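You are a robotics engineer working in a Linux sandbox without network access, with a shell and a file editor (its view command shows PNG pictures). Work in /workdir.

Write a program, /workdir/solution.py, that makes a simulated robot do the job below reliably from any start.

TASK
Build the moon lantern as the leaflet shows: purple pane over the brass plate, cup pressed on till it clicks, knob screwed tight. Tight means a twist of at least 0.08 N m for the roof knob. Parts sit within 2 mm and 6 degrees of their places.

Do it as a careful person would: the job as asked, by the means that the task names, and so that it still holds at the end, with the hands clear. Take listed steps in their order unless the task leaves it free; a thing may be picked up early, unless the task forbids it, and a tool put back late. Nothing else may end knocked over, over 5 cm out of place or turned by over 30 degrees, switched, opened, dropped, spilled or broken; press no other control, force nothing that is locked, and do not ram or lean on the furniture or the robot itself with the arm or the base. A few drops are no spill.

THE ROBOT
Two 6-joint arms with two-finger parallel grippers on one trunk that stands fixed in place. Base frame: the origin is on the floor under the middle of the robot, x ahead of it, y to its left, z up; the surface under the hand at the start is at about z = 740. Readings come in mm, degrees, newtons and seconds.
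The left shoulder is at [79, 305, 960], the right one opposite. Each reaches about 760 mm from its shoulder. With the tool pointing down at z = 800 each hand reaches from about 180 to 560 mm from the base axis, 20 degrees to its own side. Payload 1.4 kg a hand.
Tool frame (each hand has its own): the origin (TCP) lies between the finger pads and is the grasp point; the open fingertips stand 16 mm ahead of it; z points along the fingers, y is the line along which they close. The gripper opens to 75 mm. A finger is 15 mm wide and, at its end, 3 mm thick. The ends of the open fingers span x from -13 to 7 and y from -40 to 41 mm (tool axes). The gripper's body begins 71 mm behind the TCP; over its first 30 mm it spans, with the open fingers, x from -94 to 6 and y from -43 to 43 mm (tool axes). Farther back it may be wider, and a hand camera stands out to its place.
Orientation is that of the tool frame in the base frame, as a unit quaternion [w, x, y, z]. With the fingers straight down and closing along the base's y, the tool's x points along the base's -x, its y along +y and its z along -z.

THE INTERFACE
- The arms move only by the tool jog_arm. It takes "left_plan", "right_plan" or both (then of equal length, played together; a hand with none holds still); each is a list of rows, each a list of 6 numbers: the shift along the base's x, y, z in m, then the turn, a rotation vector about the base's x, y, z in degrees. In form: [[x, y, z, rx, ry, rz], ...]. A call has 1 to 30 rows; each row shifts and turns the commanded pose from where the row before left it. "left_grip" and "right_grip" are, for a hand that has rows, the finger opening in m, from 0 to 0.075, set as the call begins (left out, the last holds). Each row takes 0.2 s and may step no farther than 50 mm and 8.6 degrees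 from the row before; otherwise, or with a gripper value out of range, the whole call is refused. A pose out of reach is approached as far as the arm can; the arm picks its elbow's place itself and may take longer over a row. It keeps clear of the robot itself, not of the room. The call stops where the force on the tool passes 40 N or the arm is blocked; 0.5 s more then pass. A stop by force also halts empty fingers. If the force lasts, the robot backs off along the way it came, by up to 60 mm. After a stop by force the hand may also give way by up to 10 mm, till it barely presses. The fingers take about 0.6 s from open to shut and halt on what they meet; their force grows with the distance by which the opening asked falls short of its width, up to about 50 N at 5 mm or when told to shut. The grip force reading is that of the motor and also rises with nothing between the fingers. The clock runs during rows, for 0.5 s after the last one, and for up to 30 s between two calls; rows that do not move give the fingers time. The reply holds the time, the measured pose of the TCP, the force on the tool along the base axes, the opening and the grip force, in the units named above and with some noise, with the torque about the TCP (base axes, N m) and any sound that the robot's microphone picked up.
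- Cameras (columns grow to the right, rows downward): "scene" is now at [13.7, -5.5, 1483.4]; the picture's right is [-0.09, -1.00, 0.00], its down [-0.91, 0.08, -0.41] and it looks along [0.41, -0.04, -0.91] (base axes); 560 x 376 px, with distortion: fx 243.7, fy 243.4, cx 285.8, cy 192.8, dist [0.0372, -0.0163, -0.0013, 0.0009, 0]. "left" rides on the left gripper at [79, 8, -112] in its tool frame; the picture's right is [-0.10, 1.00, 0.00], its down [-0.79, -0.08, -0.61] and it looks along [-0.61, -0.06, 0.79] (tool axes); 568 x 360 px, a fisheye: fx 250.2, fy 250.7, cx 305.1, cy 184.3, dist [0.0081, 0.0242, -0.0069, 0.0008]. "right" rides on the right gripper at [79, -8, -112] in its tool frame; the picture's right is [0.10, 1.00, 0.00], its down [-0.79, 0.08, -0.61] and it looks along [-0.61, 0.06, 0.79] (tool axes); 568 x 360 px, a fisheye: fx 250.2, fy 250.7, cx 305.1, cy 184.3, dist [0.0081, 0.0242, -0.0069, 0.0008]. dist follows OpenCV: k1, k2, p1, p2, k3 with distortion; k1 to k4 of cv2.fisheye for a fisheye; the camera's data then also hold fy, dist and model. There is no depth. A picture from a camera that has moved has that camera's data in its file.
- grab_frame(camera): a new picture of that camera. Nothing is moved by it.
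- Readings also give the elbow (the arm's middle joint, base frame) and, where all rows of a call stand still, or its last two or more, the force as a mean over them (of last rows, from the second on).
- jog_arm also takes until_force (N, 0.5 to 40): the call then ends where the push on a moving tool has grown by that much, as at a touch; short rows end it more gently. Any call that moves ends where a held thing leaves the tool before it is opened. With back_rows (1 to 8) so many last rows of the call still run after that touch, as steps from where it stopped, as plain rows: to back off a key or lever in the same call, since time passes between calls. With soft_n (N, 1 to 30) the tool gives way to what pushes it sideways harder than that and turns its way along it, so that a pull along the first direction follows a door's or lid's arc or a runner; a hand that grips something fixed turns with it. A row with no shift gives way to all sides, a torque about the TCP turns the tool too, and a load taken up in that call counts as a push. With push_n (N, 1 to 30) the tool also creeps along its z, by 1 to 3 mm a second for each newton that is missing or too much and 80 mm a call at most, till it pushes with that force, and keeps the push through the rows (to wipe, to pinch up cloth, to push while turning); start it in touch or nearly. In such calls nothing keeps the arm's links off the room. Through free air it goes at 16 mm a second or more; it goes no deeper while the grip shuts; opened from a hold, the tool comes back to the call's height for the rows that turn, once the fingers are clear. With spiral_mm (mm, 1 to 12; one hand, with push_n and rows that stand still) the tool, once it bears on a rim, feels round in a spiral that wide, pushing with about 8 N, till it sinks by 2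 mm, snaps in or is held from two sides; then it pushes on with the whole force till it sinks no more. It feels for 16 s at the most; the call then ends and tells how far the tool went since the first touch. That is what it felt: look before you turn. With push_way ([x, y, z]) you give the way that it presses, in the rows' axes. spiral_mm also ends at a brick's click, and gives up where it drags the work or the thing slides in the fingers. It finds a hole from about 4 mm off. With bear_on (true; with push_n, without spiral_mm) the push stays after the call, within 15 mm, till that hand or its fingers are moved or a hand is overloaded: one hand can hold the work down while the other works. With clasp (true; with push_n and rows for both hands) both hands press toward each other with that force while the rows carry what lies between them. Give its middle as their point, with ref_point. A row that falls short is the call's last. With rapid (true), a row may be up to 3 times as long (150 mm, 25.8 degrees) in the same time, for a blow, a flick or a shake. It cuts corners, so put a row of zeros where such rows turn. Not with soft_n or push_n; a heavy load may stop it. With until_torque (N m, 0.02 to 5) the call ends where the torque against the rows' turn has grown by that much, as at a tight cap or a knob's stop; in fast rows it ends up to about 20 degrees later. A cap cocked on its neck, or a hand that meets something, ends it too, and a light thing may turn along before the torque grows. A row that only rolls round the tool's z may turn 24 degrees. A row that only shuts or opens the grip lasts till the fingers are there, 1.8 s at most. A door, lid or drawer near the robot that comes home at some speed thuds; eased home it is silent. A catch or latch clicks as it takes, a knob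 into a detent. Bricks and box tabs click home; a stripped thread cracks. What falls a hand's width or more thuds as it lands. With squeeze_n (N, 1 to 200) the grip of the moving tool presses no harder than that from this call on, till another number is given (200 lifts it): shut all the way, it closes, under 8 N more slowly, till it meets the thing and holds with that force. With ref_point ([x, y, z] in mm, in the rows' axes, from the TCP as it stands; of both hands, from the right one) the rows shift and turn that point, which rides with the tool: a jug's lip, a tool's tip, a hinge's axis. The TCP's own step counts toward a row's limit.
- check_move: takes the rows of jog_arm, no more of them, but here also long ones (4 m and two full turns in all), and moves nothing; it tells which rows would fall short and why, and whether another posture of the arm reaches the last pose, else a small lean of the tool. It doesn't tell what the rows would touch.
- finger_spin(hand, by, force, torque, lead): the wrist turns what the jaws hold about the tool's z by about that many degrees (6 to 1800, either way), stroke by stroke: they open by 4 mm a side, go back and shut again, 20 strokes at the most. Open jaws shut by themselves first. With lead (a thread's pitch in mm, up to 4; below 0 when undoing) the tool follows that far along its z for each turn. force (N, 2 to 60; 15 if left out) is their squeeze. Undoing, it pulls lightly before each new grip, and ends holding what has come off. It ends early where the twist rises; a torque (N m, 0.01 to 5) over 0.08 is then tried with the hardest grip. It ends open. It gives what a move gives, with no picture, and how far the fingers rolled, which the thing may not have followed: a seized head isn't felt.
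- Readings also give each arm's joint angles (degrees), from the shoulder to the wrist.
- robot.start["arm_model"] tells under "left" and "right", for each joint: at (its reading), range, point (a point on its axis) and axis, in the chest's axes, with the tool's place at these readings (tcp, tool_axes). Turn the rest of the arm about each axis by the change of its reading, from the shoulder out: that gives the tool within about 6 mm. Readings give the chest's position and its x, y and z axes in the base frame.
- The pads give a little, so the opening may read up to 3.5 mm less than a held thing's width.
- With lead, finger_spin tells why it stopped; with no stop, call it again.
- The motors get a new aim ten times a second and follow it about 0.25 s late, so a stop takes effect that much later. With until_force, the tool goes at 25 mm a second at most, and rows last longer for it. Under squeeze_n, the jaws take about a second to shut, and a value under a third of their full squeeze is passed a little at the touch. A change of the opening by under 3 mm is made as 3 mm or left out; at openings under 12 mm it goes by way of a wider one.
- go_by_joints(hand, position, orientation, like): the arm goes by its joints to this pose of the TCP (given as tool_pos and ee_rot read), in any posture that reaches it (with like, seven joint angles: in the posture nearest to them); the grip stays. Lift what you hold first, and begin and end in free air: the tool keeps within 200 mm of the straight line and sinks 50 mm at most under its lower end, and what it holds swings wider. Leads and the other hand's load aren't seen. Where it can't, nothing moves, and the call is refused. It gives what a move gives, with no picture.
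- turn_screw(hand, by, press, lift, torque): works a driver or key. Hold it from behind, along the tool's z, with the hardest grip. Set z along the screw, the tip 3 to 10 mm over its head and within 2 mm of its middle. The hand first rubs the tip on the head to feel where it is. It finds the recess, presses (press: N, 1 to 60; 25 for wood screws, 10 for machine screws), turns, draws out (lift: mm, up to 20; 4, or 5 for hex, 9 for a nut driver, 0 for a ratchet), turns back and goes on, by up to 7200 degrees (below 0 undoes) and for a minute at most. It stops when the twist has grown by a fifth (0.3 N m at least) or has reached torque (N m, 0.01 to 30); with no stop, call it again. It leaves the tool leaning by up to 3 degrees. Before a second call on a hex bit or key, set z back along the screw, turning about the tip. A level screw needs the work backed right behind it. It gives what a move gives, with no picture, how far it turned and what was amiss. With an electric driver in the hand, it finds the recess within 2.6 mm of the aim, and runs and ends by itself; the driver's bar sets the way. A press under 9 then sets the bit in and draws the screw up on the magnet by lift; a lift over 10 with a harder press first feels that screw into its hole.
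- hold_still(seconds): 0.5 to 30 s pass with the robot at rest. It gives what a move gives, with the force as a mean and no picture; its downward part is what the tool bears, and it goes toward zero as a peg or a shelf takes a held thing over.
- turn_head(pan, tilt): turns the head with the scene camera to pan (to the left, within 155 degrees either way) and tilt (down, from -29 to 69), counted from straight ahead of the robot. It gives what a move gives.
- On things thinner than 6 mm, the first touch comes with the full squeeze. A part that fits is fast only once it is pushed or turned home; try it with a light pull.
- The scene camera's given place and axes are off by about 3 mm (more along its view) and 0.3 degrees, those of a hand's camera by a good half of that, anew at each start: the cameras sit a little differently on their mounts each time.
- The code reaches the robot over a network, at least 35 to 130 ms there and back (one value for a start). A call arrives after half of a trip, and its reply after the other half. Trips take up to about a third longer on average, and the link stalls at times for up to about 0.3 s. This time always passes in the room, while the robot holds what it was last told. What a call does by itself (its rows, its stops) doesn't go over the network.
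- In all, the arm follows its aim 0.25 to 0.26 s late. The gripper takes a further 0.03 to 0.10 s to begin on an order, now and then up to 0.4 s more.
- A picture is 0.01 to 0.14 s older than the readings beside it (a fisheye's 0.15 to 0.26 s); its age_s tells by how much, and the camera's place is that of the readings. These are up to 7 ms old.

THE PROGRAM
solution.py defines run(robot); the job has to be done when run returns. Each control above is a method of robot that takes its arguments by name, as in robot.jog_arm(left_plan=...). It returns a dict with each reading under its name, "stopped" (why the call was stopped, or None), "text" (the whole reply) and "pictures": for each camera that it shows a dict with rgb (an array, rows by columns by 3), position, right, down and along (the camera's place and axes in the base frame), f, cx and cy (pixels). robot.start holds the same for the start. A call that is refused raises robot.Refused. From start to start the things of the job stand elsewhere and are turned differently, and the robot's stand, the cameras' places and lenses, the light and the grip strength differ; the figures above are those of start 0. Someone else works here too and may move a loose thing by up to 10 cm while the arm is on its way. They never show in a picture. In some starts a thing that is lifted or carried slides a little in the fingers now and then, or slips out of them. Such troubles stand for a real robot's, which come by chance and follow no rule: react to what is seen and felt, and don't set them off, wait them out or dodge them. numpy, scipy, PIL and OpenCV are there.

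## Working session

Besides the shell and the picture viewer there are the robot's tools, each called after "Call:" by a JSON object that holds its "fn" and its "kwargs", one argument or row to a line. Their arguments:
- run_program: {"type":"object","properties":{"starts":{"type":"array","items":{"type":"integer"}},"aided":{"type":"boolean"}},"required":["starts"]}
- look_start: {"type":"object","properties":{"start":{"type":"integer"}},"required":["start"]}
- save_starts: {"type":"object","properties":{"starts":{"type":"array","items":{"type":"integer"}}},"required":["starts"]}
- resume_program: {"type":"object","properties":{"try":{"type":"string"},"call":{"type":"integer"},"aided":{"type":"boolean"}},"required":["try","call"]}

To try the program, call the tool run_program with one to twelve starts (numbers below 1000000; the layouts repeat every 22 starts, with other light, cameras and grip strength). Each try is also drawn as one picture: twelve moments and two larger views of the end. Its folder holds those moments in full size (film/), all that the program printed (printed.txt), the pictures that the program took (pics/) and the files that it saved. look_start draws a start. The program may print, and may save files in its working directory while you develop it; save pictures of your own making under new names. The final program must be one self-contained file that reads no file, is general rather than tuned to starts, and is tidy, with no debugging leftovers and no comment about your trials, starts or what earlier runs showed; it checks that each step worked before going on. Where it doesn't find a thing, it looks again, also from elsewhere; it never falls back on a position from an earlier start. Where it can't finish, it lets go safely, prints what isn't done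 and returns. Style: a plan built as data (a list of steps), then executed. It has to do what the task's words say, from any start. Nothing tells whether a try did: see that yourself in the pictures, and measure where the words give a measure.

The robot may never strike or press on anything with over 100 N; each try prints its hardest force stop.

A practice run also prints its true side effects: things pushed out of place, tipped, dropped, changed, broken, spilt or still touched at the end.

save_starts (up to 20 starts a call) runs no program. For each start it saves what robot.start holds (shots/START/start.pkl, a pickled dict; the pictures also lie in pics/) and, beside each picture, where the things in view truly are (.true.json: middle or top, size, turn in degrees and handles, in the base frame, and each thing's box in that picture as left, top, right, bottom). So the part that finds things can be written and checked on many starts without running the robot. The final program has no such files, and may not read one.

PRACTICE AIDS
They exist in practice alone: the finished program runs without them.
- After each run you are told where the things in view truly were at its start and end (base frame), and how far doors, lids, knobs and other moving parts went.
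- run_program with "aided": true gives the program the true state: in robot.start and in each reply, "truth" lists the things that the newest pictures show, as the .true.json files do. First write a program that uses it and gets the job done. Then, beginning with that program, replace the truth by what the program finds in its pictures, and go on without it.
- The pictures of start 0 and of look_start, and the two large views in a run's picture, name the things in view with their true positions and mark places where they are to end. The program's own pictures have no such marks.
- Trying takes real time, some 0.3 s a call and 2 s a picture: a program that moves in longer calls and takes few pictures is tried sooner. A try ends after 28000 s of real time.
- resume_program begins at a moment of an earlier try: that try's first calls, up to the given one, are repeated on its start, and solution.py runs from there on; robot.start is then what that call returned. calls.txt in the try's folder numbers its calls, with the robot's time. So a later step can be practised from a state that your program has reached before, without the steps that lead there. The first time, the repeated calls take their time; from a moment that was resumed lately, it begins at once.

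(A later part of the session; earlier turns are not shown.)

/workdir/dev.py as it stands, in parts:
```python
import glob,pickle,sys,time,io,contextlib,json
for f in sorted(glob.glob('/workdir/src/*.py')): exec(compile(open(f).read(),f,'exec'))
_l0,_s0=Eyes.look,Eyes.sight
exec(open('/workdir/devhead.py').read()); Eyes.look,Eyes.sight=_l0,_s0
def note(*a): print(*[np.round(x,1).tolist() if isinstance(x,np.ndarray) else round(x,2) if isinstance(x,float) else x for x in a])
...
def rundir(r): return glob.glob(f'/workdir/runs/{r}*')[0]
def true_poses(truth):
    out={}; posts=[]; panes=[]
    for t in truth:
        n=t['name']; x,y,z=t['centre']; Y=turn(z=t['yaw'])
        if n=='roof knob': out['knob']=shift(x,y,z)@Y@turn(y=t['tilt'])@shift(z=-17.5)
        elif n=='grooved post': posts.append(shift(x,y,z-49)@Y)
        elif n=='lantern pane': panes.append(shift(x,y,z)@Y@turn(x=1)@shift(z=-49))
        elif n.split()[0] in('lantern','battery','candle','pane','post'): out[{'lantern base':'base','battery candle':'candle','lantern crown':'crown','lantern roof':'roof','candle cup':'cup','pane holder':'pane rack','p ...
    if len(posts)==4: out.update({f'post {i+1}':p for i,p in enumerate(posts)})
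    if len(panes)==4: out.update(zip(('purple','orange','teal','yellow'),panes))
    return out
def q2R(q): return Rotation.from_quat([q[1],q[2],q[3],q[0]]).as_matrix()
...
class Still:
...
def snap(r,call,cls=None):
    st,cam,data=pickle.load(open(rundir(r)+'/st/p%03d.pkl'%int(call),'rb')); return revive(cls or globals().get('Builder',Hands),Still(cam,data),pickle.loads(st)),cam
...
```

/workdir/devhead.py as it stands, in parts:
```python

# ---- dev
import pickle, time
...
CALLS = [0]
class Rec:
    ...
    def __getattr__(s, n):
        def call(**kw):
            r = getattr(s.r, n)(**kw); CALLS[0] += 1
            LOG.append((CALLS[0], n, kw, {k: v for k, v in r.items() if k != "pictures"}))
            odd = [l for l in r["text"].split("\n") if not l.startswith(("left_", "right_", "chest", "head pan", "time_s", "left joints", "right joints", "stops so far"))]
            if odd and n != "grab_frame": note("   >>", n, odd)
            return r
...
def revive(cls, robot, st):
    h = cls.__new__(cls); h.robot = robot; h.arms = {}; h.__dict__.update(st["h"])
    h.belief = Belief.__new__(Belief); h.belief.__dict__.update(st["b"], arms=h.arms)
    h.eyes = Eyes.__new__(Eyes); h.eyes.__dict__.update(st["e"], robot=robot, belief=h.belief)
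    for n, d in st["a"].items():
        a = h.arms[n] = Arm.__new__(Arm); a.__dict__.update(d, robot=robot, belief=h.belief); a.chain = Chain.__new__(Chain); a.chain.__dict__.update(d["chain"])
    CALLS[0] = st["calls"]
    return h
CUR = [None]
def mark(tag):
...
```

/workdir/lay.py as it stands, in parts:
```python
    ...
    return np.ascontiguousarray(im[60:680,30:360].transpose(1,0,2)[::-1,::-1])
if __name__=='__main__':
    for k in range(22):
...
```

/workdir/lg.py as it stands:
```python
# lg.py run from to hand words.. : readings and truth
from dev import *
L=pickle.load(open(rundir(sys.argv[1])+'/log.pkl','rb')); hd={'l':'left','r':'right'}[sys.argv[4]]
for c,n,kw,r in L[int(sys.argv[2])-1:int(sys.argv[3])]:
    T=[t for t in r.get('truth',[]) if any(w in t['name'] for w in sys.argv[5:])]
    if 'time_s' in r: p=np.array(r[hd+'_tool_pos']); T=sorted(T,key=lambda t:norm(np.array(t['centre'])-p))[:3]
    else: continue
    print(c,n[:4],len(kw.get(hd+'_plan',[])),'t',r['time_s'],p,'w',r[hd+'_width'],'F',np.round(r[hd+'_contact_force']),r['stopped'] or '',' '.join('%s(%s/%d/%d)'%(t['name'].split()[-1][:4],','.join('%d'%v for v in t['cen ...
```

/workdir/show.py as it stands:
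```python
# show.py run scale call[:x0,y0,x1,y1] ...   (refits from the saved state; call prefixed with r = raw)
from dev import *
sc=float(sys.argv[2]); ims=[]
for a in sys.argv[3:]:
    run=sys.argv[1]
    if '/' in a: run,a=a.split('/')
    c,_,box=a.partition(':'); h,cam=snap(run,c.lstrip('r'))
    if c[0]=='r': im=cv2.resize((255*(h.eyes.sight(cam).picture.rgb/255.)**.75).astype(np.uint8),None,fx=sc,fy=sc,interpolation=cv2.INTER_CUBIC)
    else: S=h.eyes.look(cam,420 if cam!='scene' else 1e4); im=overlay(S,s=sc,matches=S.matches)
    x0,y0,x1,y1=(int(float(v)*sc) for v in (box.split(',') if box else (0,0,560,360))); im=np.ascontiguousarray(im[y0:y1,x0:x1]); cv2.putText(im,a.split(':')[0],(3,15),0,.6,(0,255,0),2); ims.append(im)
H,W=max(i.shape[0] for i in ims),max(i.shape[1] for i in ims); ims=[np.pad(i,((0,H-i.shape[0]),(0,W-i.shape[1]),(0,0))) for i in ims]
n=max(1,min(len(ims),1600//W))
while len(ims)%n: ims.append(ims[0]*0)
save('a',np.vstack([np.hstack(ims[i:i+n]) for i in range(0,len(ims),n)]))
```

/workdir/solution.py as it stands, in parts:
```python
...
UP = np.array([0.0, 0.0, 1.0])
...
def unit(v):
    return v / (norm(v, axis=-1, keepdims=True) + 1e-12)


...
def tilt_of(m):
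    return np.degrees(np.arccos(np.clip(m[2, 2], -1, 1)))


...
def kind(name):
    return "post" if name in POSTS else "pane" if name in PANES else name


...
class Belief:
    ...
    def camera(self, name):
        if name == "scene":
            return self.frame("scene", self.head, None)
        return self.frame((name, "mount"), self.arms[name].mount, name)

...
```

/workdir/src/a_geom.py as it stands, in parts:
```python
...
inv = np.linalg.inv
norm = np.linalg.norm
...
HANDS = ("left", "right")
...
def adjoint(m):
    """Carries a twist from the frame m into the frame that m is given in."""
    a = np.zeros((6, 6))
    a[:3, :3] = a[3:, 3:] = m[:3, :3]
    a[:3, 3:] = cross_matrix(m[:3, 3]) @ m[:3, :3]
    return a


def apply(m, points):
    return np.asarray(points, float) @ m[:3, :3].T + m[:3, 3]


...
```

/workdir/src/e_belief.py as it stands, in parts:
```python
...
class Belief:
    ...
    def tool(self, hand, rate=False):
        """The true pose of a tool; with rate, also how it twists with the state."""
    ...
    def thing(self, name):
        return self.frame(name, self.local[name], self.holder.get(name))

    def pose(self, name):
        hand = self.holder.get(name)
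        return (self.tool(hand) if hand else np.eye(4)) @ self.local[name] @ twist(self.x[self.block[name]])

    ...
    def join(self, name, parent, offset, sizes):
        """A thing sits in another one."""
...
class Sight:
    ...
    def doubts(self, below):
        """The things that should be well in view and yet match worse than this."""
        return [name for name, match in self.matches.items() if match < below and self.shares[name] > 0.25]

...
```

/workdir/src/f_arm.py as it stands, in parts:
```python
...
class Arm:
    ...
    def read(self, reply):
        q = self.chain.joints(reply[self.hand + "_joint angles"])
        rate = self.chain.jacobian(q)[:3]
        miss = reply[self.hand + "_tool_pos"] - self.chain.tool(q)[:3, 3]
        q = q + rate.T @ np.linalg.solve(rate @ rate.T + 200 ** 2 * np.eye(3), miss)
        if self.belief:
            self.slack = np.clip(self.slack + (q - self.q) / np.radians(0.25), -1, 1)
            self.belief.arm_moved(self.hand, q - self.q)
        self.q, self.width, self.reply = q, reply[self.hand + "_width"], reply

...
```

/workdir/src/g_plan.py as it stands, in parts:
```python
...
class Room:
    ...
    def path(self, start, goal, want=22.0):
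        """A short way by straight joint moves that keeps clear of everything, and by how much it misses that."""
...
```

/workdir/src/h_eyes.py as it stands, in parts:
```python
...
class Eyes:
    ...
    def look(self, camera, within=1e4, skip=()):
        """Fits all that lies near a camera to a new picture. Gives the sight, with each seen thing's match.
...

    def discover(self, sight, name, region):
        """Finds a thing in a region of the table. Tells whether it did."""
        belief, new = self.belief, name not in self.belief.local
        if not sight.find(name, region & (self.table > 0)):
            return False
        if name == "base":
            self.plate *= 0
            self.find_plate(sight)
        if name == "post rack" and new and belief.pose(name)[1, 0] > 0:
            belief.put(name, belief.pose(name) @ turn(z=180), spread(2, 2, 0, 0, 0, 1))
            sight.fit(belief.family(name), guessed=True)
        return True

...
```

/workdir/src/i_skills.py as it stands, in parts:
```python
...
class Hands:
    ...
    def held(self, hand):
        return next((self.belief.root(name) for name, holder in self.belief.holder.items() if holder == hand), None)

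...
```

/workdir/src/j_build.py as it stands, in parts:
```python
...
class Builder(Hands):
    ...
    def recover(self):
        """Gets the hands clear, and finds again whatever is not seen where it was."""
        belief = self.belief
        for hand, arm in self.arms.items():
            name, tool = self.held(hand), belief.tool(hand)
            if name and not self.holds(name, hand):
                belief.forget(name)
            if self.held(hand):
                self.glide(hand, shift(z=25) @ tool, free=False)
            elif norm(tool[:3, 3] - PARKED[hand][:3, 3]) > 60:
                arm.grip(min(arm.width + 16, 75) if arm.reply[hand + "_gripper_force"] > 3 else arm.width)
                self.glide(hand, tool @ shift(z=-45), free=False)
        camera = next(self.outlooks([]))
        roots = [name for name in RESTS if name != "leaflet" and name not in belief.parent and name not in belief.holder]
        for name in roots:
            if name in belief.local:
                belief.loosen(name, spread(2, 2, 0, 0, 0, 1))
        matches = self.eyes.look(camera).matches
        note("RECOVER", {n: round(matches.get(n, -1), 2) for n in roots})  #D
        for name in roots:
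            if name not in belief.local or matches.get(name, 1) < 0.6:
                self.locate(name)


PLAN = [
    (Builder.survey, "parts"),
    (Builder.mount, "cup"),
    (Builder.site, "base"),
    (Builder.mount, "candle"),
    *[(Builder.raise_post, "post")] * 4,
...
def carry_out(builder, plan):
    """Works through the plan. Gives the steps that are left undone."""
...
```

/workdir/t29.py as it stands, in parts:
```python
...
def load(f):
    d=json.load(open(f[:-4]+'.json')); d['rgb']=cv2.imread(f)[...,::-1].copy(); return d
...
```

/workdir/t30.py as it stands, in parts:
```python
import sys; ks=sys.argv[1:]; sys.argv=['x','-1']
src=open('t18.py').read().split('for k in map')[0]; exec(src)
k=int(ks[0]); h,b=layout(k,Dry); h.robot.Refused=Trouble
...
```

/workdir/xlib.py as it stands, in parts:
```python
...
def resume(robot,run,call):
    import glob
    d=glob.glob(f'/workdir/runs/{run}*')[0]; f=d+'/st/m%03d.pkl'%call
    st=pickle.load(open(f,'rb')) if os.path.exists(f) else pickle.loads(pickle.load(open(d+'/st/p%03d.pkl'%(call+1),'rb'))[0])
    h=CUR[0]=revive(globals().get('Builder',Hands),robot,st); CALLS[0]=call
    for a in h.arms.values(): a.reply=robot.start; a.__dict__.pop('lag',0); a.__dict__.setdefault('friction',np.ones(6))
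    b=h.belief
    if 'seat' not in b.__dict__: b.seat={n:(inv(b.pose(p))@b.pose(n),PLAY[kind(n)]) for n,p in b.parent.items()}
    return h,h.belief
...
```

View /workdir/v/a.png

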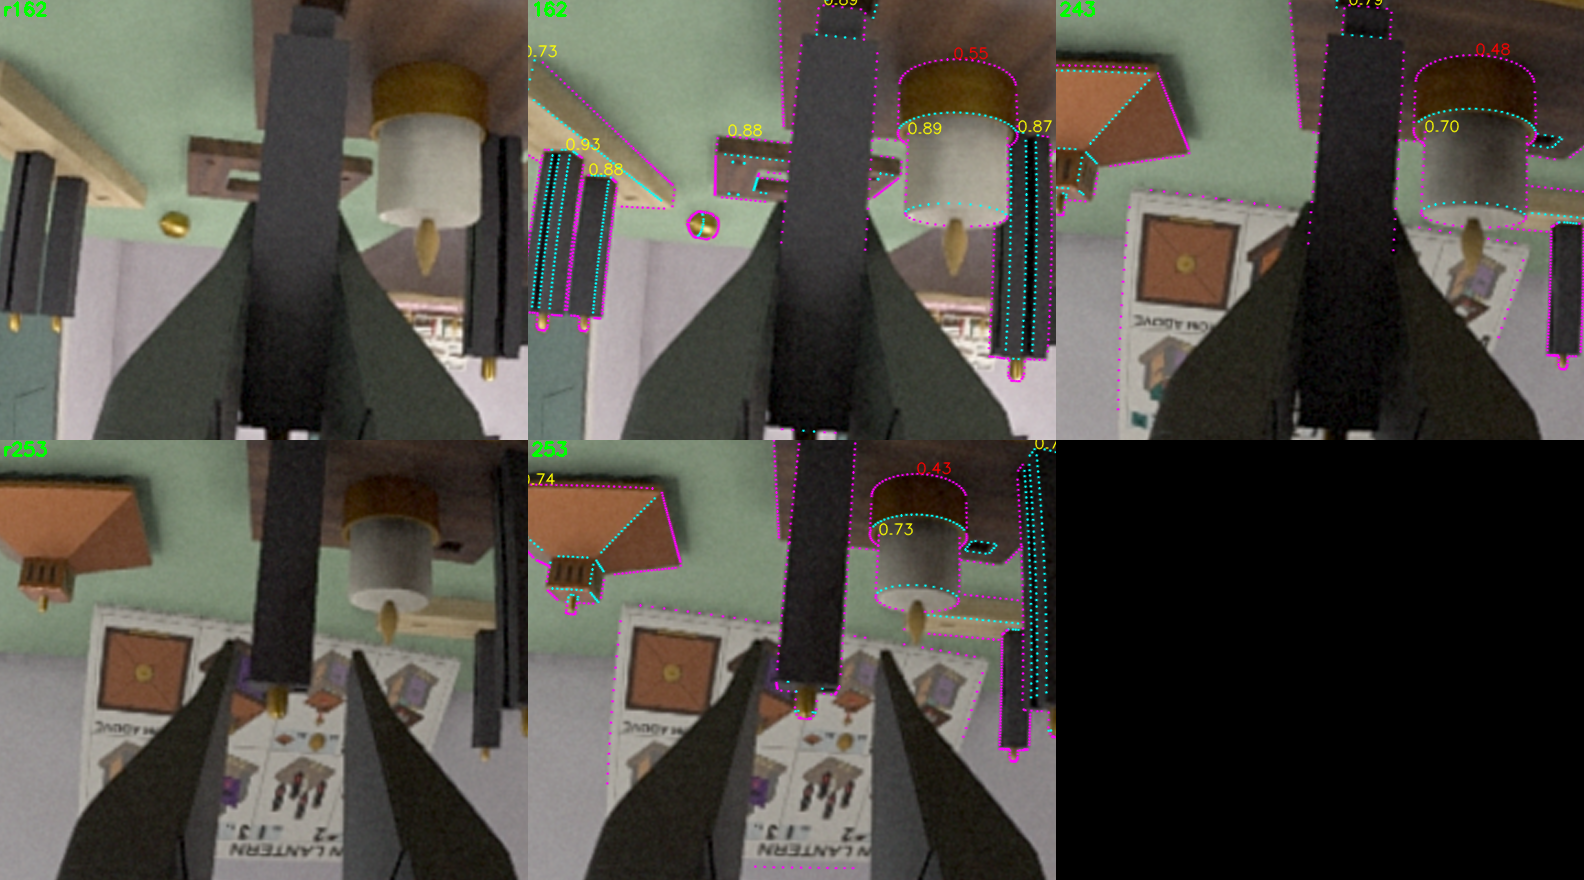

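```bash
cd /workdir && cat > t32.py <<'E'
from dev import *
run=sys.argv[1]; name=sys.argv[2]; L=pickle.load(open(rundir(run)+'/log.pkl','rb'))
for f in sorted(glob.glob(rundir(run)+'/st/p*.pkl')):
    c=int(f[-7:-4])
    if not int(sys.argv[3])<=c<=int(sys.argv[4]): continue
    h,cam=snap(run,c); b=h.belief; P0=b.pose(name); s=h.eyes.look(cam,420); P=b.pose(name)
    T=L[c-1][3]['truth']; m=apply(P,[0,0,49]); t=min([t for t in T if 'post' in t['name']],key=lambda t:norm(t['centre']-m)); B=[t for t in T if 'base' in t['name']]
    ch=b.thing(name)[1]; C=adjoint(inv(b.tool(cam)))@(ch-b.tool(cam,True)[1]); sd=np.sqrt(np.diag(C@b.cov@C.T))*[1,1,1,57,57,57]
    print(c,'bel',m.round(1),'axis',(57*P0[:2,2]).round(1),(57*P[:2,2]).round(1),'true',t['centre'],t['tilt'],'base',b.pose('base')[:3,3].round(1),B and B[0]['centre'],'sd',sd[[0,2,4]].round(1),round(s.matches.get(name,0),2))
E
python t32.py 031_start38 "post 4" 148 205; python show.py 031_start38 4 r199:230,30,370,280 199:230,30,370,280
```

```text
148 bel [611.2  33.2 809. ] axis [0.1 0.1] [0.1 0.1] true [610.0, 38.0, 809.0] 0 base [403.1 -52.8 740. ] [402.0, -50.0, 754.0] sd [0.5 0.7 0.2] 0.92
150 bel [610.9  33.3 809. ] axis [0.1 0.1] [0.1 0. ] true [610.0, 38.0, 809.0] 0 base [403.1 -52.8 740. ] [402.0, -50.0, 754.0] sd [0.5 0.6 0.2] 0.9
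152 bel [610.9  33.4 809. ] axis [0.1 0. ] [0.1 0. ] true [610.0, 38.0, 809.0] 0 base [403.2 -52.7 740. ] [402.0, -50.0, 754.0] sd [0.4 0.6 0.2] 0.85
154 bel [610.9  33.5 809. ] axis [0.1 0. ] [ 0.1 -0. ] true [610.0, 38.0, 809.0] 0 base [403.2 -52.7 740. ] [402.0, -50.0, 754.0] sd [0.4 0.5 0.2] 0.91
157 bel [611.9  33.1 837.2] axis [-0.2 -0.1] [-2.7 -1. ] true [611.0, 37.0, 837.0] 1 base [403.2 -52.6 740. ] [402.0, -50.0, 754.0] sd [0.7 1.  1.1] 0.89
160 bel [452.  -96.3 840.4] axis [ 0.9 -0.1] [ 0.8 -0.4] true [451.0, -92.0, 840.0] 3 base [403.2 -52.9 740. ] [402.0, -50.0, 754.0] sd [0.7 1.  1.1] 0.89
162 bel [454.4 -94.8 828. ] axis [0.3 0.1] [ 0.4 -0.3] true [454.0, -90.0, 828.0] 4 base [403.3 -53.  740. ] [402.0, -50.0, 754.0] sd [0.6 0.7 0.8] 0.89
167 bel [452.8 -95.4 826.2] axis [0.3 0. ] [ 0.3 -0.7] true [452.0, -91.0, 826.0] 4 base [403.4 -53.3 740. ] [402.0, -50.0, 754.0] sd [0.6 0.7 0.8] 0.85
172 bel [451.8 -96.  826.2] axis [ 0.3 -0. ] [ 0.2 -0.4] true [451.0, -91.0, 826.0] 5 base [403.6 -53.5 740. ] [402.0, -50.0, 754.0] sd [0.6 0.6 0.8] 0.81
177 bel [454.6 -95.2 828.1] axis [-0.1 -0.1] [-0.1 -0.4] true [454.0, -90.0, 828.0] 5 base [403.5 -53.4 740. ] [402.0, -50.0, 754.0] sd [0.5 0.6 0.7] 0.85
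182 bel [453.8 -96.4 827.8] axis [-0.  -0.2] [-0.  -0.4] true [453.0, -91.0, 828.0] 5 base [403.4 -53.7 740. ] [402.0, -50.0, 754.0] sd [0.5 0.6 0.7] 0.83
187 bel [452.2 -95.2 827.6] axis [ 0.2 -0.2] [ 0.2 -0.4] true [452.0, -90.0, 828.0] 5 base [403.4 -53.7 740. ] [402.0, -50.0, 754.0] sd [0.5 0.6 0.7] 0.81
192 bel [453.1 -96.6 826.3] axis [ 0.3 -0.1] [ 0.3 -0.2] true [452.0, -91.0, 826.0] 6 base [403.3 -53.8 740. ] [402.0, -50.0, 754.0] sd [0.5 0.6 0.7] 0.83
194 bel [454.6 -95.4 828.4] axis [-0.2 -0.1] [-0.2 -0.2] true [454.0, -90.0, 829.0] 6 base [403.3 -53.7 740. ] [402.0, -50.0, 754.0] sd [0.5 0.6 0.6] 0.84
199 bel [452.5 -96.2 828. ] axis [ 0.1 -0. ] [ 0.1 -0.1] true [452.0, -90.0, 828.0] 6 base [403.3 -53.6 740. ] [402.0, -50.0, 754.0] sd [0.5 0.6 0.6] 0.83
204 bel [452.2 -94.9 827.7] axis [-0.1 -0.3] [-0.1 -0.4] true [452.0, -89.0, 828.0] 6 base [403.3 -53.6 740. ] [402.0, -50.0, 754.0] sd [0.5 0.6 0.6] 0.84
```

View /workdir/v/a.png

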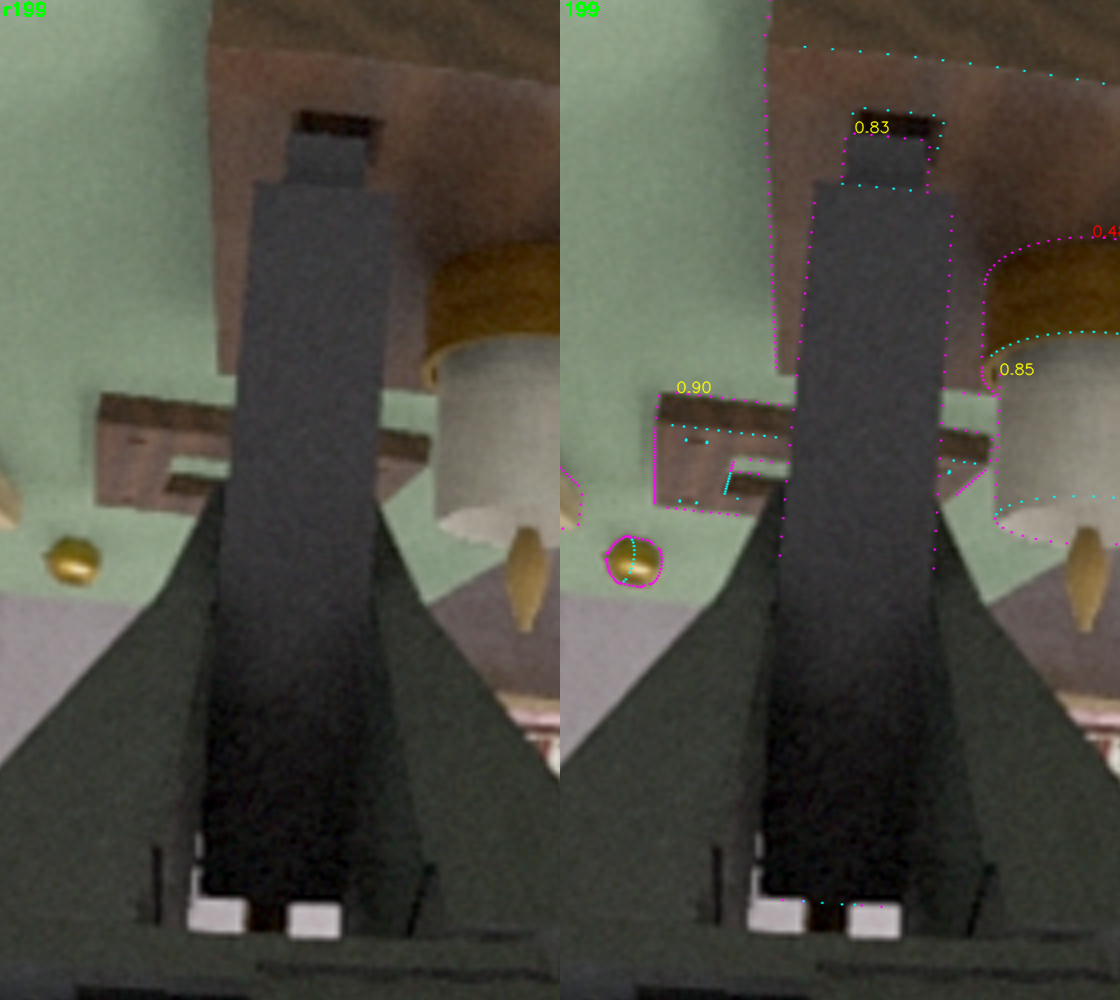

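```bash
cd /workdir && for s in 33 36 37 38 41 42; do echo "== $s $(grep SITE runs/031_start$s/notes.txt)"; awk '/PLAN/{n=$3$4" "$(NF-1)" "$NF; b=0;l=0} /BLOCKED/{b++} /    line/{l++} /MARK/{if(n) printf "%s l%d%s | ", n,l,(b? " B"b:""); n=""}' runs/031_start$s/notes.txt | sed -e 's/[0-9]\.[0-9]* left/ L/g; s/[0-9]\.[0-9]* right/ R/g; s/ left/ L/g; s/ right/ R/g; s/\.0//g'; echo; done; grep -h -B1 BLOCKED runs/031_start3[367]/notes.txt runs/031_start4*/notes.txt | grep dip
cat > t33.py <<'E'
# things that moved although no hand was near; in-hand slides
from dev import *
for d in sorted(glob.glob('/workdir/runs/%s*'%sys.argv[1])):
    L=pickle.load(open(d+'/log.pkl','rb')); last={}; held={}; out=[]
    for c,n,kw,r in L:
        if 'time_s' not in r or 'truth' not in r: continue
        tools={h:pose(q2R(r[h+'_ee_rot']),r[h+'_tool_pos']) for h in HANDS if h+'_ee_rot' in r}
        seen={}
        for t in r['truth']: seen.setdefault(t['name'],[]).append(t)
        for nm,ts in seen.items():
            if len(ts)==1 and 'post' not in nm.split()[-1] and 'pane' not in nm.split()[-1]:
                p=np.array(ts[0]['centre']); grip=any(r.get(h+'_gripper_force',0)>3 and norm(tools[h][:3,3]-p)<130 for h in tools)
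                if nm in last and norm(p-last[nm][0])>12 and not grip and not last[nm][1] and c-last[nm][2]<12: out.append('%d:%s moved %d'%(c,nm,norm(p-last[nm][0])))
                last[nm]=(p,grip,c)
        for h in tools:
            if r[h+'_gripper_force']>8:
                T=min(r['truth'],key=lambda t:norm(t['centre']-tools[h][:3,3])+(50 if 'holder' in t['name'] else 0)) if r['truth'] else None
                if T is None: continue
                l=apply(inv(tools[h]),T['centre'])
                if h in held and held[h][0]==T['name'] and norm(l-held[h][1])>5: out.append('%d:%s slid %s'%(c,T['name'].split()[-1],(l-held[h][1]).round().astype(int).tolist()))
                held[h]=(T['name'],l)
            else: held.pop(h,0)
    print(d[-7:],' '.join(out).replace(', ',',')[:600])
E
python t33.py 031
```

```text
== 33 [42] SITE 247.15 27.25 [375.0,10.0,740.0] 96.38
cup L 20 l6 | candle L 10 l6 | 
== 36 [63] SITE 24.21 23.89 [315.0,-50.0,740.0] 90.59
cup L 10 l10 B2 | candle L 40 l33 B6 | post1 L 10 l4 | post2 L 10 l8 | post3 L 10 l5 | post4 L 10 l7 | purple R 10 l12 | orange R 10 l6 | 
== 37 [37] SITE 35.05 22.78 [330.0,-130.0,740.0] -6.14
cup R 20 l2 | candle L 20 l8 | post1 L 20 l7 | post2 L 20 l6 | post3 L 10 l9 B2 | post4 R 30 l2 | purple R 10 l2 | orange R 10 l9 | yellow R 10 l4 | teal R 10 l6 | crown L 20 l5 | roof R 10 l7 | knob L 75 l4 | 
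== 38 [46] SITE 338.97 34.53 [405.0,-50.0,740.0] -86.05
cup R 20 l6 B1 | candle L 20 l5 | post1 L 20 l8 | post4 R 50 l40 B12 | 
== 41 [37] SITE 34.22 20.85 [330.0,-70.0,740.0] -89.78
cup L 10 l2 | candle L 10 l8 | post1 L 20 l9 | post2 L 10 l12 | post3 L 10 l7 | post4 L 10 l5 | purple R 10 l14 | orange R 10 l8 | yellow R 10 l9 | teal R 10 l2 | crown L 10 l5 | roof R 20 l6 | knob L 60 l6 | 
== 42 [39] SITE 20.9 20.26 [300.0,-50.0,740.0] -124.39
cup R 20 l2 | candle L 10 l7 | post1 L 10 l9 B1 | post2 L 10 l6 | post3 L 10 l5 | post4 L 0 l13 B2 | purple R 10 l14 | orange R 10 l8 | yellow R 10 l10 | teal R 10 l5 | crown L 10 l6 | roof R 10 l5 | knob L 90 l9 | 
[104]      dip [[0.5,-0.7]] [-1.3]
[112]      dip [[0.4,0.0]] [-2.6]
[118]      dip [[0.1,-0.9]] [-1.2]
[127]      dip [[0.2,-0.6]] [-2.3]
[138]      dip [[-0.0,-1.1]] [-1.6]
[145]      dip [[-0.7,-1.3]] [-1.2]
[151]      dip [[0.1,0.4]] [-2.7]
[156]      dip [[0.2,0.4]] [-2.7]
[106]      dip [[0.5,0.0]] [-2.8]
[188]      dip [[0.7,-0.2]] [-2.9]
[193]      dip [[0.3,0.4]] [-2.6]
start33 39:cup slid [4,-1,3]
start36 38:cup slid [7,-1,6] 51:cup slid [7,-2,6] 60:cup slid [6,-1,4] 94:candle slid [4,8,0] 173:post slid [-4,3,2] 197:post slid [4,7,3] 223:post slid [4,3,2] 246:post slid [3,4,5] 273:pane slid [8,-4,-2] 310:pane slid [-1,-16,4]
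start37 34:cup slid [4,-1,3] 68:candle slid [7,7,3] 95:post slid [7,2,2] 123:post slid [7,3,5] 325:crown slid [9,-2,3] 385:knob slid [15,2,1]
start38 43:cup slid [4,0,3] 79:candle slid [-5,-19,2] 104:post slid [1,-16,0]
start41 25:cup slid [1,6,-1] 73:candle slid [1,7,1] 102:post slid [5,-3,1] 129:post slid [3,4,-1] 164:post slid [6,4,-3] 190:post slid [3,4,-1] 353:crown slid [7,2,0] 412:knob slid [11,7,8]
start42 49:cup slid [-6,-5,0] 69:candle slid [7,5,1] 95:post slid [7,4,0] 96:post slid [2,-10,2] 126:post slid [7,-8,0] 152:post slid [7,-10,0] 217:pane slid [2,-5,3] 256:pane slid [1,7,2] 289:pane slid [-4,-4,5] 324:pane slid [4,-3,1] 354:crown slid [6,4,1] 355:crown slid [0,-7,2] 433:knob slid [2,2,-4] 462:knob slid [-1,-8,-1] 463:knob slid [-6,0,2] 471:knob slid [0,-8,-2] 472:knob slid [-7,0,1] 480:knob slid [0,-9,-2] 481:knob slid [-6,0,1] 489:knob slid [-1,-9,-2] 490:knob slid [-7,1,1] 498:knob slid [-1,-9,-1] 499:knob slid [-7,0,1] 508:knob slid [-2,-9,-2] 509:knob slid [-5,0,2] 517:knob slid [-
```

```bash
cd /workdir && f(){ python lg.py $@ | sed -e 's/jog_ [0-9]* t [0-9.]* //; s/ w [0-9.]*//; s/  */ /g' | cut -c1-125; }; f 031_start37 150 151 l post base; f 031_start37 156 156 l post base; f 031_start37 163 165 l post base; echo; f 031_start42 105 106 l post base;  f 031_start42 188 188 l post base;  f 031_start42 193 193 l post base; echo; f 031_start36 104 104 l candle;  f 031_start36 112 112 l candle; f 031_start36 127 127 l candle; f 031_start36 145 145 l candle; sed -n '/^\[14[5-9]\]/,/^\[160\]/p' runs/031_start36/notes.txt | grep "dip\|press" | cut -c1-100; grep -B3 -A1 BLOCKED runs/031_start36/notes.txt | head -12 | cut -c1-150
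```

```text
150 [282.3 -92.8 832.6] F [1. 0. 2.] post(286,-85,821/-96/2) post(276,-173,811/-6/0) post(375,-93,811/174/0)
151 [282.3 -92.7 832.2] F [-4. 5. 3.] post(286,-85,821/-96/2) post(276,-173,811/-6/0) post(375,-93,811/174/0)
156 [282.5 -92.3 832.1] F [-2. 5. 4.] post(286,-85,821/-96/1) post(276,-173,811/-6/0) post(375,-93,811/174/0)
163 [281.8 -93. 833.4] F [-1. 0. 2.] post(285,-85,822/-96/1) post(276,-173,811/-6/0) post(375,-93,811/174/0)
164 [281.9 -92.6 828.9] F [-1. 2. 1.] post(286,-85,817/-96/1) post(276,-173,811/-6/0) post(375,-93,811/174/0)
165 [281.1 -93.2 822.6] F [ 1. -2. 6.] post(286,-85,811/-96/1) post(276,-173,811/-6/0) base(325,-133,754/-6/0)

105 [ 311.7 -127.8 832.8] F [-2. 4. 1.] post(312,-117,821/56/1) base(300,-55,754/-124/0) post(386,131,809/-2/0)
106 [ 312. -127.7 832.4] F [-4. 6. 3.] post(312,-118,821/56/1) base(300,-55,754/-124/0) post(386,131,809/-2/0)
188 [239.1 -75.1 844.8] F [-2. 3. 2.] post(238,-67,821/-35/1) post(312,-117,811/56/0) post(288,8,811/-124/0)
193 [238.9 -74.7 845.1] F [-4. 8. 3.] post(238,-67,821/-35/1) post(312,-117,811/56/0) post(288,8,811/-124/0)

104 [316. -50. 823.7] F [-5. 5. 8.] cand(322,-45,812/161/1) cup(321,-44,772/-122/0)
112 [315.9 -49. 822.5] F [-4. 5. 7.] cand(321,-44,810/160/1) cup(321,-44,772/-122/0)
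127 [315.5 -49.2 823. ] F [-2. 2. 5.] cand(321,-44,810/160/0) cup(321,-44,772/-122/0)
145 [315.3 -51. 824.1] F [-4. 4. 6.] cand(322,-46,812/159/1) cup(321,-44,772/-122/0)
[145]      dip [[-0.7,-1.3]] [-1.2]
[152]      dip [[-0.1,-0.3]] [-2.3]
[153]      dip [[0.3,-0.7]] [-4.6]
[154]    press 3 [-3.0,1.2,4.7,0.7,1.0,-0.2] base(321,-44,754/91/0)
[155]    press 3 [-2.8,1.4,3.8,0.5,0.7,-0.2] base(321,-44,754/91/0)
[156]    press 5 [-3.7,1.1,0.4,0.3,0.4,-0.3] base(321,-44,754/91/0)
[35]    press 18 [-3.8,1.0,0.6,0.9,1.7,-0.1] base(356,50,754/91/0)
[36]    press 24 [-4.2,2.0,-0.2,0.9,1.8,-0.1] base(356,50,754/91/0)
[37]    press 30 [-9.0,3.1,-4.8,1.3,2.6,-0.2] base(356,50,754/91/0)
[37]    BLOCKED
[39]     line [[1.3,0.2]] [4.8]
--
[48]    press 18 [-3.5,-0.3,-2.6,0.8,1.2,-0.3] base(356,50,754/91/0)
[49]    press 24 [-3.8,1.1,-4.0,0.8,1.4,-0.3] base(356,50,754/91/0)
[50]    press 30 [-6.7,1.7,-6.9,1.0,1.8,-0.3] base(356,50,754/91/0)
[50]    BLOCKED
[52]     line [[0.5,0.1]] [6.0]
--
```

```bash
cd /workdir && f(){ python lg.py $@ | sed -e 's/jog_ [0-9]* t [0-9.]* //; s/  */ /g' | cut -c1-125; }; f 031_start36 31 38 l cup base;  f 031_start36 46 51 l cup base; f 031_start36 55 61 l cup base; echo; grep -n "press\|snap\|BLOCK\|dip" runs/031_start38/notes.txt | head -16 | cut -c1-70; grep -h -B1 -A1 "snap" runs/03[01]*/notes.txt | grep press | awk '{print $3,$4}' | tr '\n' ' '
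```

```text
31 [351.4 45.9 792.6] w 42.5 F [-3. 2. 2.] cup(355,52,778/-125/0) base(356,50,754/91/0)
32 [351.2 45.8 792.4] w 42.5 F [-4. 3. 4.] cup(355,52,778/-125/0) base(356,50,754/91/0)
33 [351. 46.2 791.7] w 42.5 F [0. 1. 9.] cup(355,52,778/-125/0) base(356,50,754/91/0)
34 [350.6 46.4 790.9] w 42.5 F [ 2. -2. 14.] cup(355,52,778/-125/0) base(356,50,754/91/0)
35 [350.1 46.4 790.1] w 42.5 F [-2. 1. 18.] cup(355,52,778/-125/0) base(356,50,754/91/0)
36 [349.7 47. 789.2] w 42.5 F [-1. 0. 24.] cup(355,52,778/-125/0) base(356,50,754/91/0)
37 [345.9 49.5 784.5] w 42.1 F [ 1. -0. 28.] cup(353,53,777/-124/11) base(356,50,754/91/0)
38 [357. 43.3 815.7] w 42.1 F [-2. 2. -1.] cup(360,49,801/-124/14) base(356,50,754/91/0)
46 [350.3 46.6 788.9] w 42.1 F [-0. -0. 8.] cup(354,52,776/-124/11) base(356,50,754/91/0)
47 [349.5 46.3 787.7] w 42.1 F [ 0. -1. 13.] cup(354,52,776/-124/11) base(356,50,754/91/0)
48 [349.2 45.9 787. ] w 42.1 F [-2. 1. 20.] cup(354,52,776/-124/12) base(356,50,754/91/0)
49 [348.7 46.8 785.7] w 42.1 F [ 0. -0. 24.] cup(354,52,776/-124/11) base(356,50,754/91/0)
50 [346.6 48.4 782.7] w 42.1 F [ 2. -2. 28.] cup(354,52,776/-124/11) base(356,50,754/91/0)
51 [355.4 43.6 814.2] w 42.1 F [ 2. -2. -1.] cup(358,49,800/-124/12) base(356,50,754/91/0)
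55 [350.9 46.6 788.6] w 42.1 F [-1. 1. 6.] cup(354,52,776/-123/10) base(356,50,754/91/0)
56 [350.7 45.7 787.4] w 42.1 F [ 0. 1. 13.] cup(355,52,776/-123/10) base(356,50,754/91/0)
57 [350.2 45.7 786.5] w 42.1 F [ 3. -2. 18.] cup(355,52,776/-123/10) base(356,50,754/91/0)
58 [349.2 46.2 784.8] w 42.1 F [-1. 0. 24.] cup(355,51,775/-123/9) base(356,50,754/91/0)
59 [349.7 45.8 780. ] w 42.1 F [-0. -2. 26.] cup(356,50,772/-122/0) base(356,50,754/91/0)
60 [354. 43.6 785.3] w 42.1 F [-2. 1. 1.] cup(356,50,772/-122/0) base(356,50,754/91/0)
61 [354.1 43.6 785.3] w 56.2 F [-2. 0. 1.] cup(356,50,772/-122/0) base(356,50,754/91/0)

21:[33]      dip [[-0.1,0.1]] [-2.6]
22:[34]      dip [[0.4,-0.1]] [-2.8]
23:[34]    BLOCKED
26:[38]      dip [[0.1,0.8]] [-2.8]
27:[39]      dip [[0.2,0.8]] [-3.1]
28:[40]    press 6 [-0.1,-0.7,-2.0,-0.5,0.3,0.2] base(551,-71,754/-56/
29:[41]    press 12 [-1.3,0.2,-3.7,-0.6,0.3,0.2] base(551,-71,754/-56/
30:[42]    >> jog_arm ['heard: snap']
31:[42]    press 18 [-1.7,-0.5,-6.0,-0.3,0.2,0.2] base(551,-71,754/-56
62:[86]      dip [[0.2,0.6]] [-2.5]
63:[87]      dip [[-0.0,-0.1]] [-3.8]
64:[88]    press 3 [-0.8,1.6,0.7,0.7,1.1,0.1] base(402,-50,754/-86/0)
85:[114]      dip [[-1.2,0.9]] [-0.9]
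86:[115]      dip [[1.4,2.1]] [-5.6]
87:[116]    press 4 [-0.9,0.2,0.9,-0.7,0.9,0.2] base(402,-50,754/-86/0
88:[117]    press 4 [-1.2,0.7,0.7,-0.7,0.8,0.3] base(402,-50,754/-86/0
12 [-0.2,-1.2,-1.4,-0.5,0.5,0.0] 18 [-0.9,-1.4,-2.7,-0.6,0.5,0.2] 12 [-1.2,-0.2,-0.5,-0.4,1.1,0.0] 18 [-1.5,-0.4,-1.9,-0.3,1.1,0.0] 12 [-0.9,1.3,-2.0,0.9,0.7,0.1] 18 [-2.0,2.2,-3.7,0.8,0.9,0.2] 12 [-1.8,0.3,-2.5,-0.7,1.1,0.1] 18 [-2.1,-0.3,-4.6,-0.8,1.1,0.0] 12 [-1.0,1.7,-3.2,0.3,1.3,0.3] 18 [-1.8,0.3,-5.1,0.4,1.2,0.1] 12 [-2.2,3.0,-1.5,1.3,0.2,-0.2] 18 [-1.5,3.2,-3.3,1.2,0.2,-0.2] 12 [-3.1,1.7,-5.9,1.0,0.9,-0.2] 18 [-2.4,2.5,-7.9,0.9,1.0,-0.1] 24 [-3.0,-0.1,-5.2,0.6,1.2,-0.0] 30 [-2.4,-0.4,-9.9,0.7,1.0,-0.8] 12 [-1.5,-0.3,-2.7,-0.7,1.3,0.3] 18 [-2.0,-0.5,-5.2,-0.7,1.1,0.6] 12 [-1.3,0.2,-3.7,-0.6,0.3,0.2] 18 [-1.7,-0.5,-6.0,-0.3,0.2,0.2] 12 [-0.6,2.2,-1.7,1.0,0.9,-0.1] 18 [-1.6,1.5,-3.8,0.9,1.0,-0.3] 12 [-3.1,-0.1,-1.3,-0.5,1.1,0.6] 18 [-3.5,0.4,-3.4,-0.3,1.0,0.6] 
```

```bash
cd /workdir && cp solution.py sol031.py && cat > t34.py <<'E'
# error of the held part relative to the base, at the looks over the seat
from dev import *
TN={'cup':'candle cup','candle':'battery candle','crown':'lantern crown','roof':'lantern roof','knob':'roof knob','post':'grooved post','pane':'lantern pane'}
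MID={'cup':10,'candle':31,'crown':6,'roof':33.3,'knob':17.5,'post':49,'pane':49}
def err(b,cam,truth):
    n=next((n for n in b.holder if b.holder[n]==cam and n not in b.parent),None)
    if n in(None,'base') or 'base' not in b.local or norm((b.pose(n)-b.pose('base'))[:2,3])>75: return
    m=apply(b.pose(n),[0,0,MID[kind(n)]]); T=[t for t in truth if t['name']==TN[kind(n)]]; B=[t for t in truth if t['name']=='lantern base']
    if not T or not B: return
    t=min(T,key=lambda t:norm(t['centre']-m)); e=(m-apply(b.pose('base'),[0,0,14]))-(np.array(t['centre'])-B[0]['centre'])
    if norm(e)>15: return
    v=unit((m-b.camera(cam)[0][:3,3])*[1,1,0]); return n,np.array([e@v,e@np.cross(UP,v),e[2],tilt_of(b.pose(n))-t['tilt']]),180-tilt_of(b.tool(cam))
def report(R):
    for k in TN:
        rows=[(r,n,np.mean([x[1] for x in v],0),np.mean([x[2] for x in v])) for (r,n),v in R.items() if kind(n)==k]
        if rows: E=np.array([r[2] for r in rows]); print(k,'mean',E.mean(0).round(1),'sd',E.std(0).round(1),'|',' '.join('%s/%d:%s'%(r[0],r[3],','.join('%.1f'%x for x in r[2][[0,2]])) for r in rows)[:260])
if __name__=='__main__':
    R={}
    for d in sorted(glob.glob('/workdir/runs/%s*'%sys.argv[1])):
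        L=pickle.load(open(d+'/log.pkl','rb')); run=d.split('/')[-1]
        for f in sorted(glob.glob(d+'/st/p*.pkl')):
            c=int(f[-7:-4]); h,cam=snap(run,c)
            if cam=='scene' or cam not in h.belief.holder.values(): continue
            e=err(h.belief,cam,L[c-1][3]['truth'])
            if e and len(R.setdefault((run[-2:],e[0]),[]))<3:
                h.eyes.look(cam,420); R[run[-2:],e[0]].append(err(h.belief,cam,L[c-1][3]['truth']))
    report(R)
E
python t34.py 031
```

```text
     SHIFTED knob 0.43 0.86
     SHIFTED knob 0.36 0.85
cup mean [ 0.3  0.2 -0.9 -1.6] sd [0.6 0.3 1.2 1.5] | 33/20:-0.9,-2.9 36/11:0.3,-2.1 37/22:1.1,0.1 38/19:0.9,-1.1 41/11:0.2,0.3 42/22:0.4,0.2
candle mean [ 0.8  0.   0.2 -1.7] sd [1.1 0.3 0.9 0.5] | 33/12:1.1,-0.2 36/41:-1.1,1.7 37/22:-0.3,0.6 38/22:0.9,0.8 41/12:2.0,-0.9 42/12:2.0,-0.7
crown mean [-0.1  0.1 -0.1  0. ] sd [0.4 0.2 0.2 0.1] | 37/19:-0.5,0.1 41/10:0.4,-0.3 42/10:-0.1,-0.2
roof mean [ 0.9  0.1  0.5 -0.1] sd [0.4 0.3 0.2 0.2] | 37/9:0.7,0.5 41/20:1.5,0.3 42/9:0.5,0.6
knob mean [ 0.5 -0.  -0.1  0.6] sd [0.4 0.4 0.1 1.7] | 37/73:0.5,0.0 41/58:1.0,-0.1 42/89:-0.0,-0.1
post mean [-0.8  0.1  0.7 -0.5] sd [0.4 0.4 0.5 0.7] | 36/9:-0.8,1.5 36/9:-1.0,1.1 36/9:-0.8,1.3 36/9:-0.7,1.0 37/19:-1.7,0.6 37/18:-1.5,0.1 37/9:-0.8,0.2 37/28:-0.5,0.7 38/19:-1.3,0.9 38/46:-1.3,0.2 41/19:-0.8,0.9 41/9:-0.9,1.3 41/8:-0.5,1.1 41/9:-0.4,-0.1 42/10:-0.3,0.0 42/9:-0.0,0.5 42/9:-0.8,0.4 42/0:-0.3,0.3
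pane mean [0.4 0.4 0.2 0.2] sd [0.5 0.4 0.4 0.3] | 36/17:0.1,0.4 36/18:-0.2,0.2 37/17:-0.3,0.6 37/17:0.9,0.7 37/17:1.2,0.6 37/17:0.3,0.3 41/18:0.7,-0.4 41/17:1.2,0.3 41/17:0.5,0.3 41/17:0.7,-0.5 42/17:0.5,0.2 42/2:0.3,-0.3 42/17:0.1,0.7 42/17:0.1,0.1
```

```bash
cd /workdir && cat > jr_make.py <<'E'
# jr_make.py sol.py run : replays a run with the code it had, and writes its journal of belief operations
import sys,glob,pickle,os
d=glob.glob('/workdir/runs/%s*'%sys.argv[2])[0]; src=open(sys.argv[1]).read()
exec(src[:src.index('# ---- dev')]); dh=open('/workdir/devhead.py').read(); exec(dh[:dh.index('CUR = [None]')])
note=mark=lambda *a:0; truths=lambda *a:''
L=pickle.load(open(d+'/log.pkl','rb')); m0=sorted(glob.glob(d+'/st/m*.pkl'))[0]; st=pickle.load(open(m0,'rb')); J=[]; depth=[0]
class Fake:
    Refused=Trouble
    def __getattr__(s,n):
        def call(**kw):
            c,nn,_,r=L[CALLS[0]]; assert nn==n,(c,nn,n); CALLS[0]+=1
            return dict(r,pictures={kw['camera']:pickle.load(open(d+'/st/p%03d.pkl'%c,'rb'))[2]}) if n=='grab_frame' else r
        return call
h=revive(Builder,Fake(),st)
for a in h.arms.values(): a.reply=[r for c,n,k,r in L[:st['calls']] if n!='grab_frame'][-1]
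def hook(cls,n,rec=True):
    f=getattr(cls,n)
    def g(s,*a,**k):
        if not depth[0] and rec: J.append((n,[None if isinstance(x,Sight) else x for x in a],k,{x:(y.q,y.aim,y.width) for x,y in h.arms.items()},CALLS[0]+(n=='look')))
        depth[0]+=1
        try: return f(s,*a,**k)
        finally: depth[0]-=1
    setattr(cls,n,g)
for n in 'arm_moved arm_touched take loosen join set_down put forget'.split(): hook(Belief,n)
for n in('look','discover'): hook(Eyes,n)
_bn=best_nudge
def best_nudge(*a):
    depth[0]+=1
    try: return _bn(*a)
    finally: depth[0]-=1
import contextlib,io
try:
    with contextlib.redirect_stdout(io.StringIO()): carry_out(h,PLAN[1:])
except (AssertionError,IndexError) as e: print('diverged',e)
pickle.dump(J,open(d+'/journal.pkl','wb')); print(d,len(J),CALLS[0],len(L))
E
time (for s in 33 36 37; do python jr_make.py sol031.py 031_start$s; done & for s in 38 41 42; do python jr_make.py sol031.py 031_start$s; done; wait)
```

```text
/workdir/runs/031_start33 115 99 99
/workdir/runs/031_start38 355 283 283
/workdir/runs/031_start36 440 370 370
/workdir/runs/031_start41 698 595 595
/workdir/runs/031_start37 603 514 514
/workdir/runs/031_start42 667 570 570
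real	3m37.975s
user	5m59.556s
sys	0m16.966s
```

```bash
cd /workdir && cat > jr.py <<'E'
# jr.py runs 'patch a=>b;;c=>d' : replays journals with the present (patched) source, reports errors of held parts over their seats
import glob,sys,pickle,multiprocessing as mp
src=''.join(open(f).read() for f in sorted(glob.glob('/workdir/src/*.py')))
for p in (sys.argv[2].split(';;') if len(sys.argv)>2 and sys.argv[2] else []):
    a,b=p.split('=>'); assert a in src,a; src=src.replace(a,b.replace('\\n','\n'))
t=open('/workdir/dev.py').read(); exec(t.replace("for f in sorted(glob.glob('/workdir/src/*.py')): exec(compile(open(f).read(),f,'exec'))","exec(src)"))
t=open('/workdir/t34.py').read(); exec(t[t.index('TN='):t.index("if __name__")])
def play(d):
    global note
    ev=[]; note=lambda *a:ev.append(a[1])
    L=pickle.load(open(d+'/log.pkl','rb')); J=pickle.load(open(d+'/journal.pkl','rb')); R={}; low=[]
    h=revive(Builder,None,pickle.load(open(sorted(glob.glob(d+'/st/m*.pkl'))[0],'rb'))); b=h.belief; s=None
    for n,a,k,arms,c in J:
        for x,v in arms.items(): h.arms[x].q,h.arms[x].aim,h.arms[x].width=v
        if n=='look':
            if b.parent.get('knob'): break
            h.eyes.robot=Still(a[0],pickle.load(open(d+'/st/p%03d.pkl'%c,'rb'))[2]); s=h.eyes.look(*a,**k); low+=[n for n in s.doubts(.5)]
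            e=err(b,a[0],L[c-1][3]['truth'])
            if e and len(R.setdefault((d[-2:],e[0]),[]))<4: R[d[-2:],e[0]].append(e)
        elif n=='discover': h.eyes.discover(s,*a[1:])
        else: getattr(b,n)(*a,**k)
    return R,ev,low
ds=[d for r in sys.argv[1].split(',') for d in sorted(glob.glob('/workdir/runs/%s*'%r)) if os.path.exists(d+'/journal.pkl')]
ds.sort(key=lambda d:-os.path.getsize(d+'/journal.pkl'))
with mp.Pool(2) as P: out=P.map(play,ds,1)
R={k:v for r,_,_ in out for k,v in r.items()}; R=dict(sorted(R.items()))
from collections import Counter
if len(sys.argv)>3: report(R)
else:
    for k in TN:
        E=np.array([np.mean([x[1] for x in v],0) for (r,n),v in R.items() if kind(n)==k]); print(k,' '.join('%.1f±%.1f'%(m,s) for m,s in zip(E.mean(0),E.std(0))),end=' | ')
print('shifted',dict(Counter(e for _,ev,_ in out for e in ev)),'low',dict(Counter(e for _,_,l in out for e in l)))
E
time python jr.py 031 ''; python jr.py 031 '255) ** 2.2=>255) ** 1.5'; python jr.py 031 '255) ** 2.2=>255) ** 1.0'
```

```text
cup 0.5±0.7 0.2±0.3 -1.1±1.3 -1.9±2.3 | candle 0.8±1.1 0.0±0.3 0.2±0.9 -1.8±0.5 | crown -0.1±0.3 0.2±0.1 -0.1±0.2 0.0±0.1 | roof 0.9±0.4 0.1±0.3 0.5±0.2 -0.1±0.2 | knob 0.5±0.4 0.0±0.4 -0.1±0.1 -0.5±0.4 | post -0.8±0.4 0.0±0.4 0.6±0.6 -0.5±0.8 | pane 0.4±0.4 0.3±0.4 0.3±0.5 0.2±0.3 | shifted {'knob': 3, 'base': 1} low {'cup': 51, 'post 4': 8, 'candle': 12, 'base': 14, 'post 3': 10, 'pane rack': 13, 'orange': 3}
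cup 0.6±0.6 0.1±0.3 -1.0±1.3 -1.4±1.7 | candle 0.8±1.2 0.1±0.3 0.2±0.9 -1.8±0.5 | crown -0.2±0.4 0.1±0.3 0.1±0.3 -0.0±0.1 | roof 0.7±0.5 -0.0±0.2 0.6±0.3 -0.1±0.2 | knob 1.1±0.4 0.0±0.4 0.2±0.2 -0.4±0.5 | post -0.3±0.4 0.0±0.3 0.4±0.5 -0.3±0.9 | pane -0.1±0.5 0.3±0.4 0.6±0.5 0.0±0.2 | shifted {'knob': 5, 'base': 1} low {'cup': 13, 'candle': 9, 'base': 14, 'pane rack': 13, 'post 4': 4, 'orange': 3, 'post 3': 3}
cup 0.4±1.3 -0.0±0.5 -1.2±1.4 -1.2±1.6 | candle 0.6±1.2 0.1±0.3 0.3±0.9 -1.8±0.5 | crown -0.4±0.4 0.1±0.2 0.3±0.3 0.0±0.2 | roof 0.6±0.5 -0.1±0.2 0.7±0.2 -0.1±0.2 | knob 1.7±0.4 0.0±0.3 0.5±0.4 -0.3±0.6 | post 0.1±0.6 -0.0±0.4 0.1±0.5 -0.2±0.9 | pane -0.8±0.9 0.2±0.5 0.7±0.7 -0.5±0.7 | shifted {'knob': 4, 'base': 1} low {'cup': 5, 'candle': 10, 'base': 11, 'pane rack': 14, 'post 4': 4, 'orange': 3, 'post 3': 3}
real	1m37.546s
user	2m58.591s
sys	0m2.580s
```

```bash
cd /workdir && sed -i 's/255) \*\* 2.2/255) ** 1.5/' src/d_picture.py && for s in 33 36 41; do grep -n "MARK\|width\|    line" runs/031_start$s/notes.txt | awk -F'[][]' '/width/{w=$2} /line/{if(w){printf "%s:%s ",w,$2; w=0}}' | cut -c1-60; echo; done; ls runs/031_start41/st | sed -n '4,32p' | tr '\n' ' '; ls runs/031_start33/st | sed -n '8,16p' | tr '\n' ' '
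```

```text
24:29 72:77 

24:29 91:96 170:176 194:199 220:225 243:248 270:275 307:312 

22:27 70:75 98:104 126:131 161:167 187:192 214:220 254:259 2

m090.pkl m118.pkl m149.pkl m180.pkl m203.pkl m244.pkl m279.pkl m311.pkl m339.pkl m365.pkl m396.pkl m427.pkl m594.pkl m595.pkl p004.pkl p006.pkl p008.pkl p011.pkl p013.pkl p016.pkl p018.pkl p021.pkl p024.pkl p026.pkl p028.pkl p037.pkl p039.pkl p041.pkl p043.pkl p011.pkl p013.pkl p016.pkl p018.pkl p020.pkl p023.pkl p026.pkl p028.pkl p030.pkl 
```

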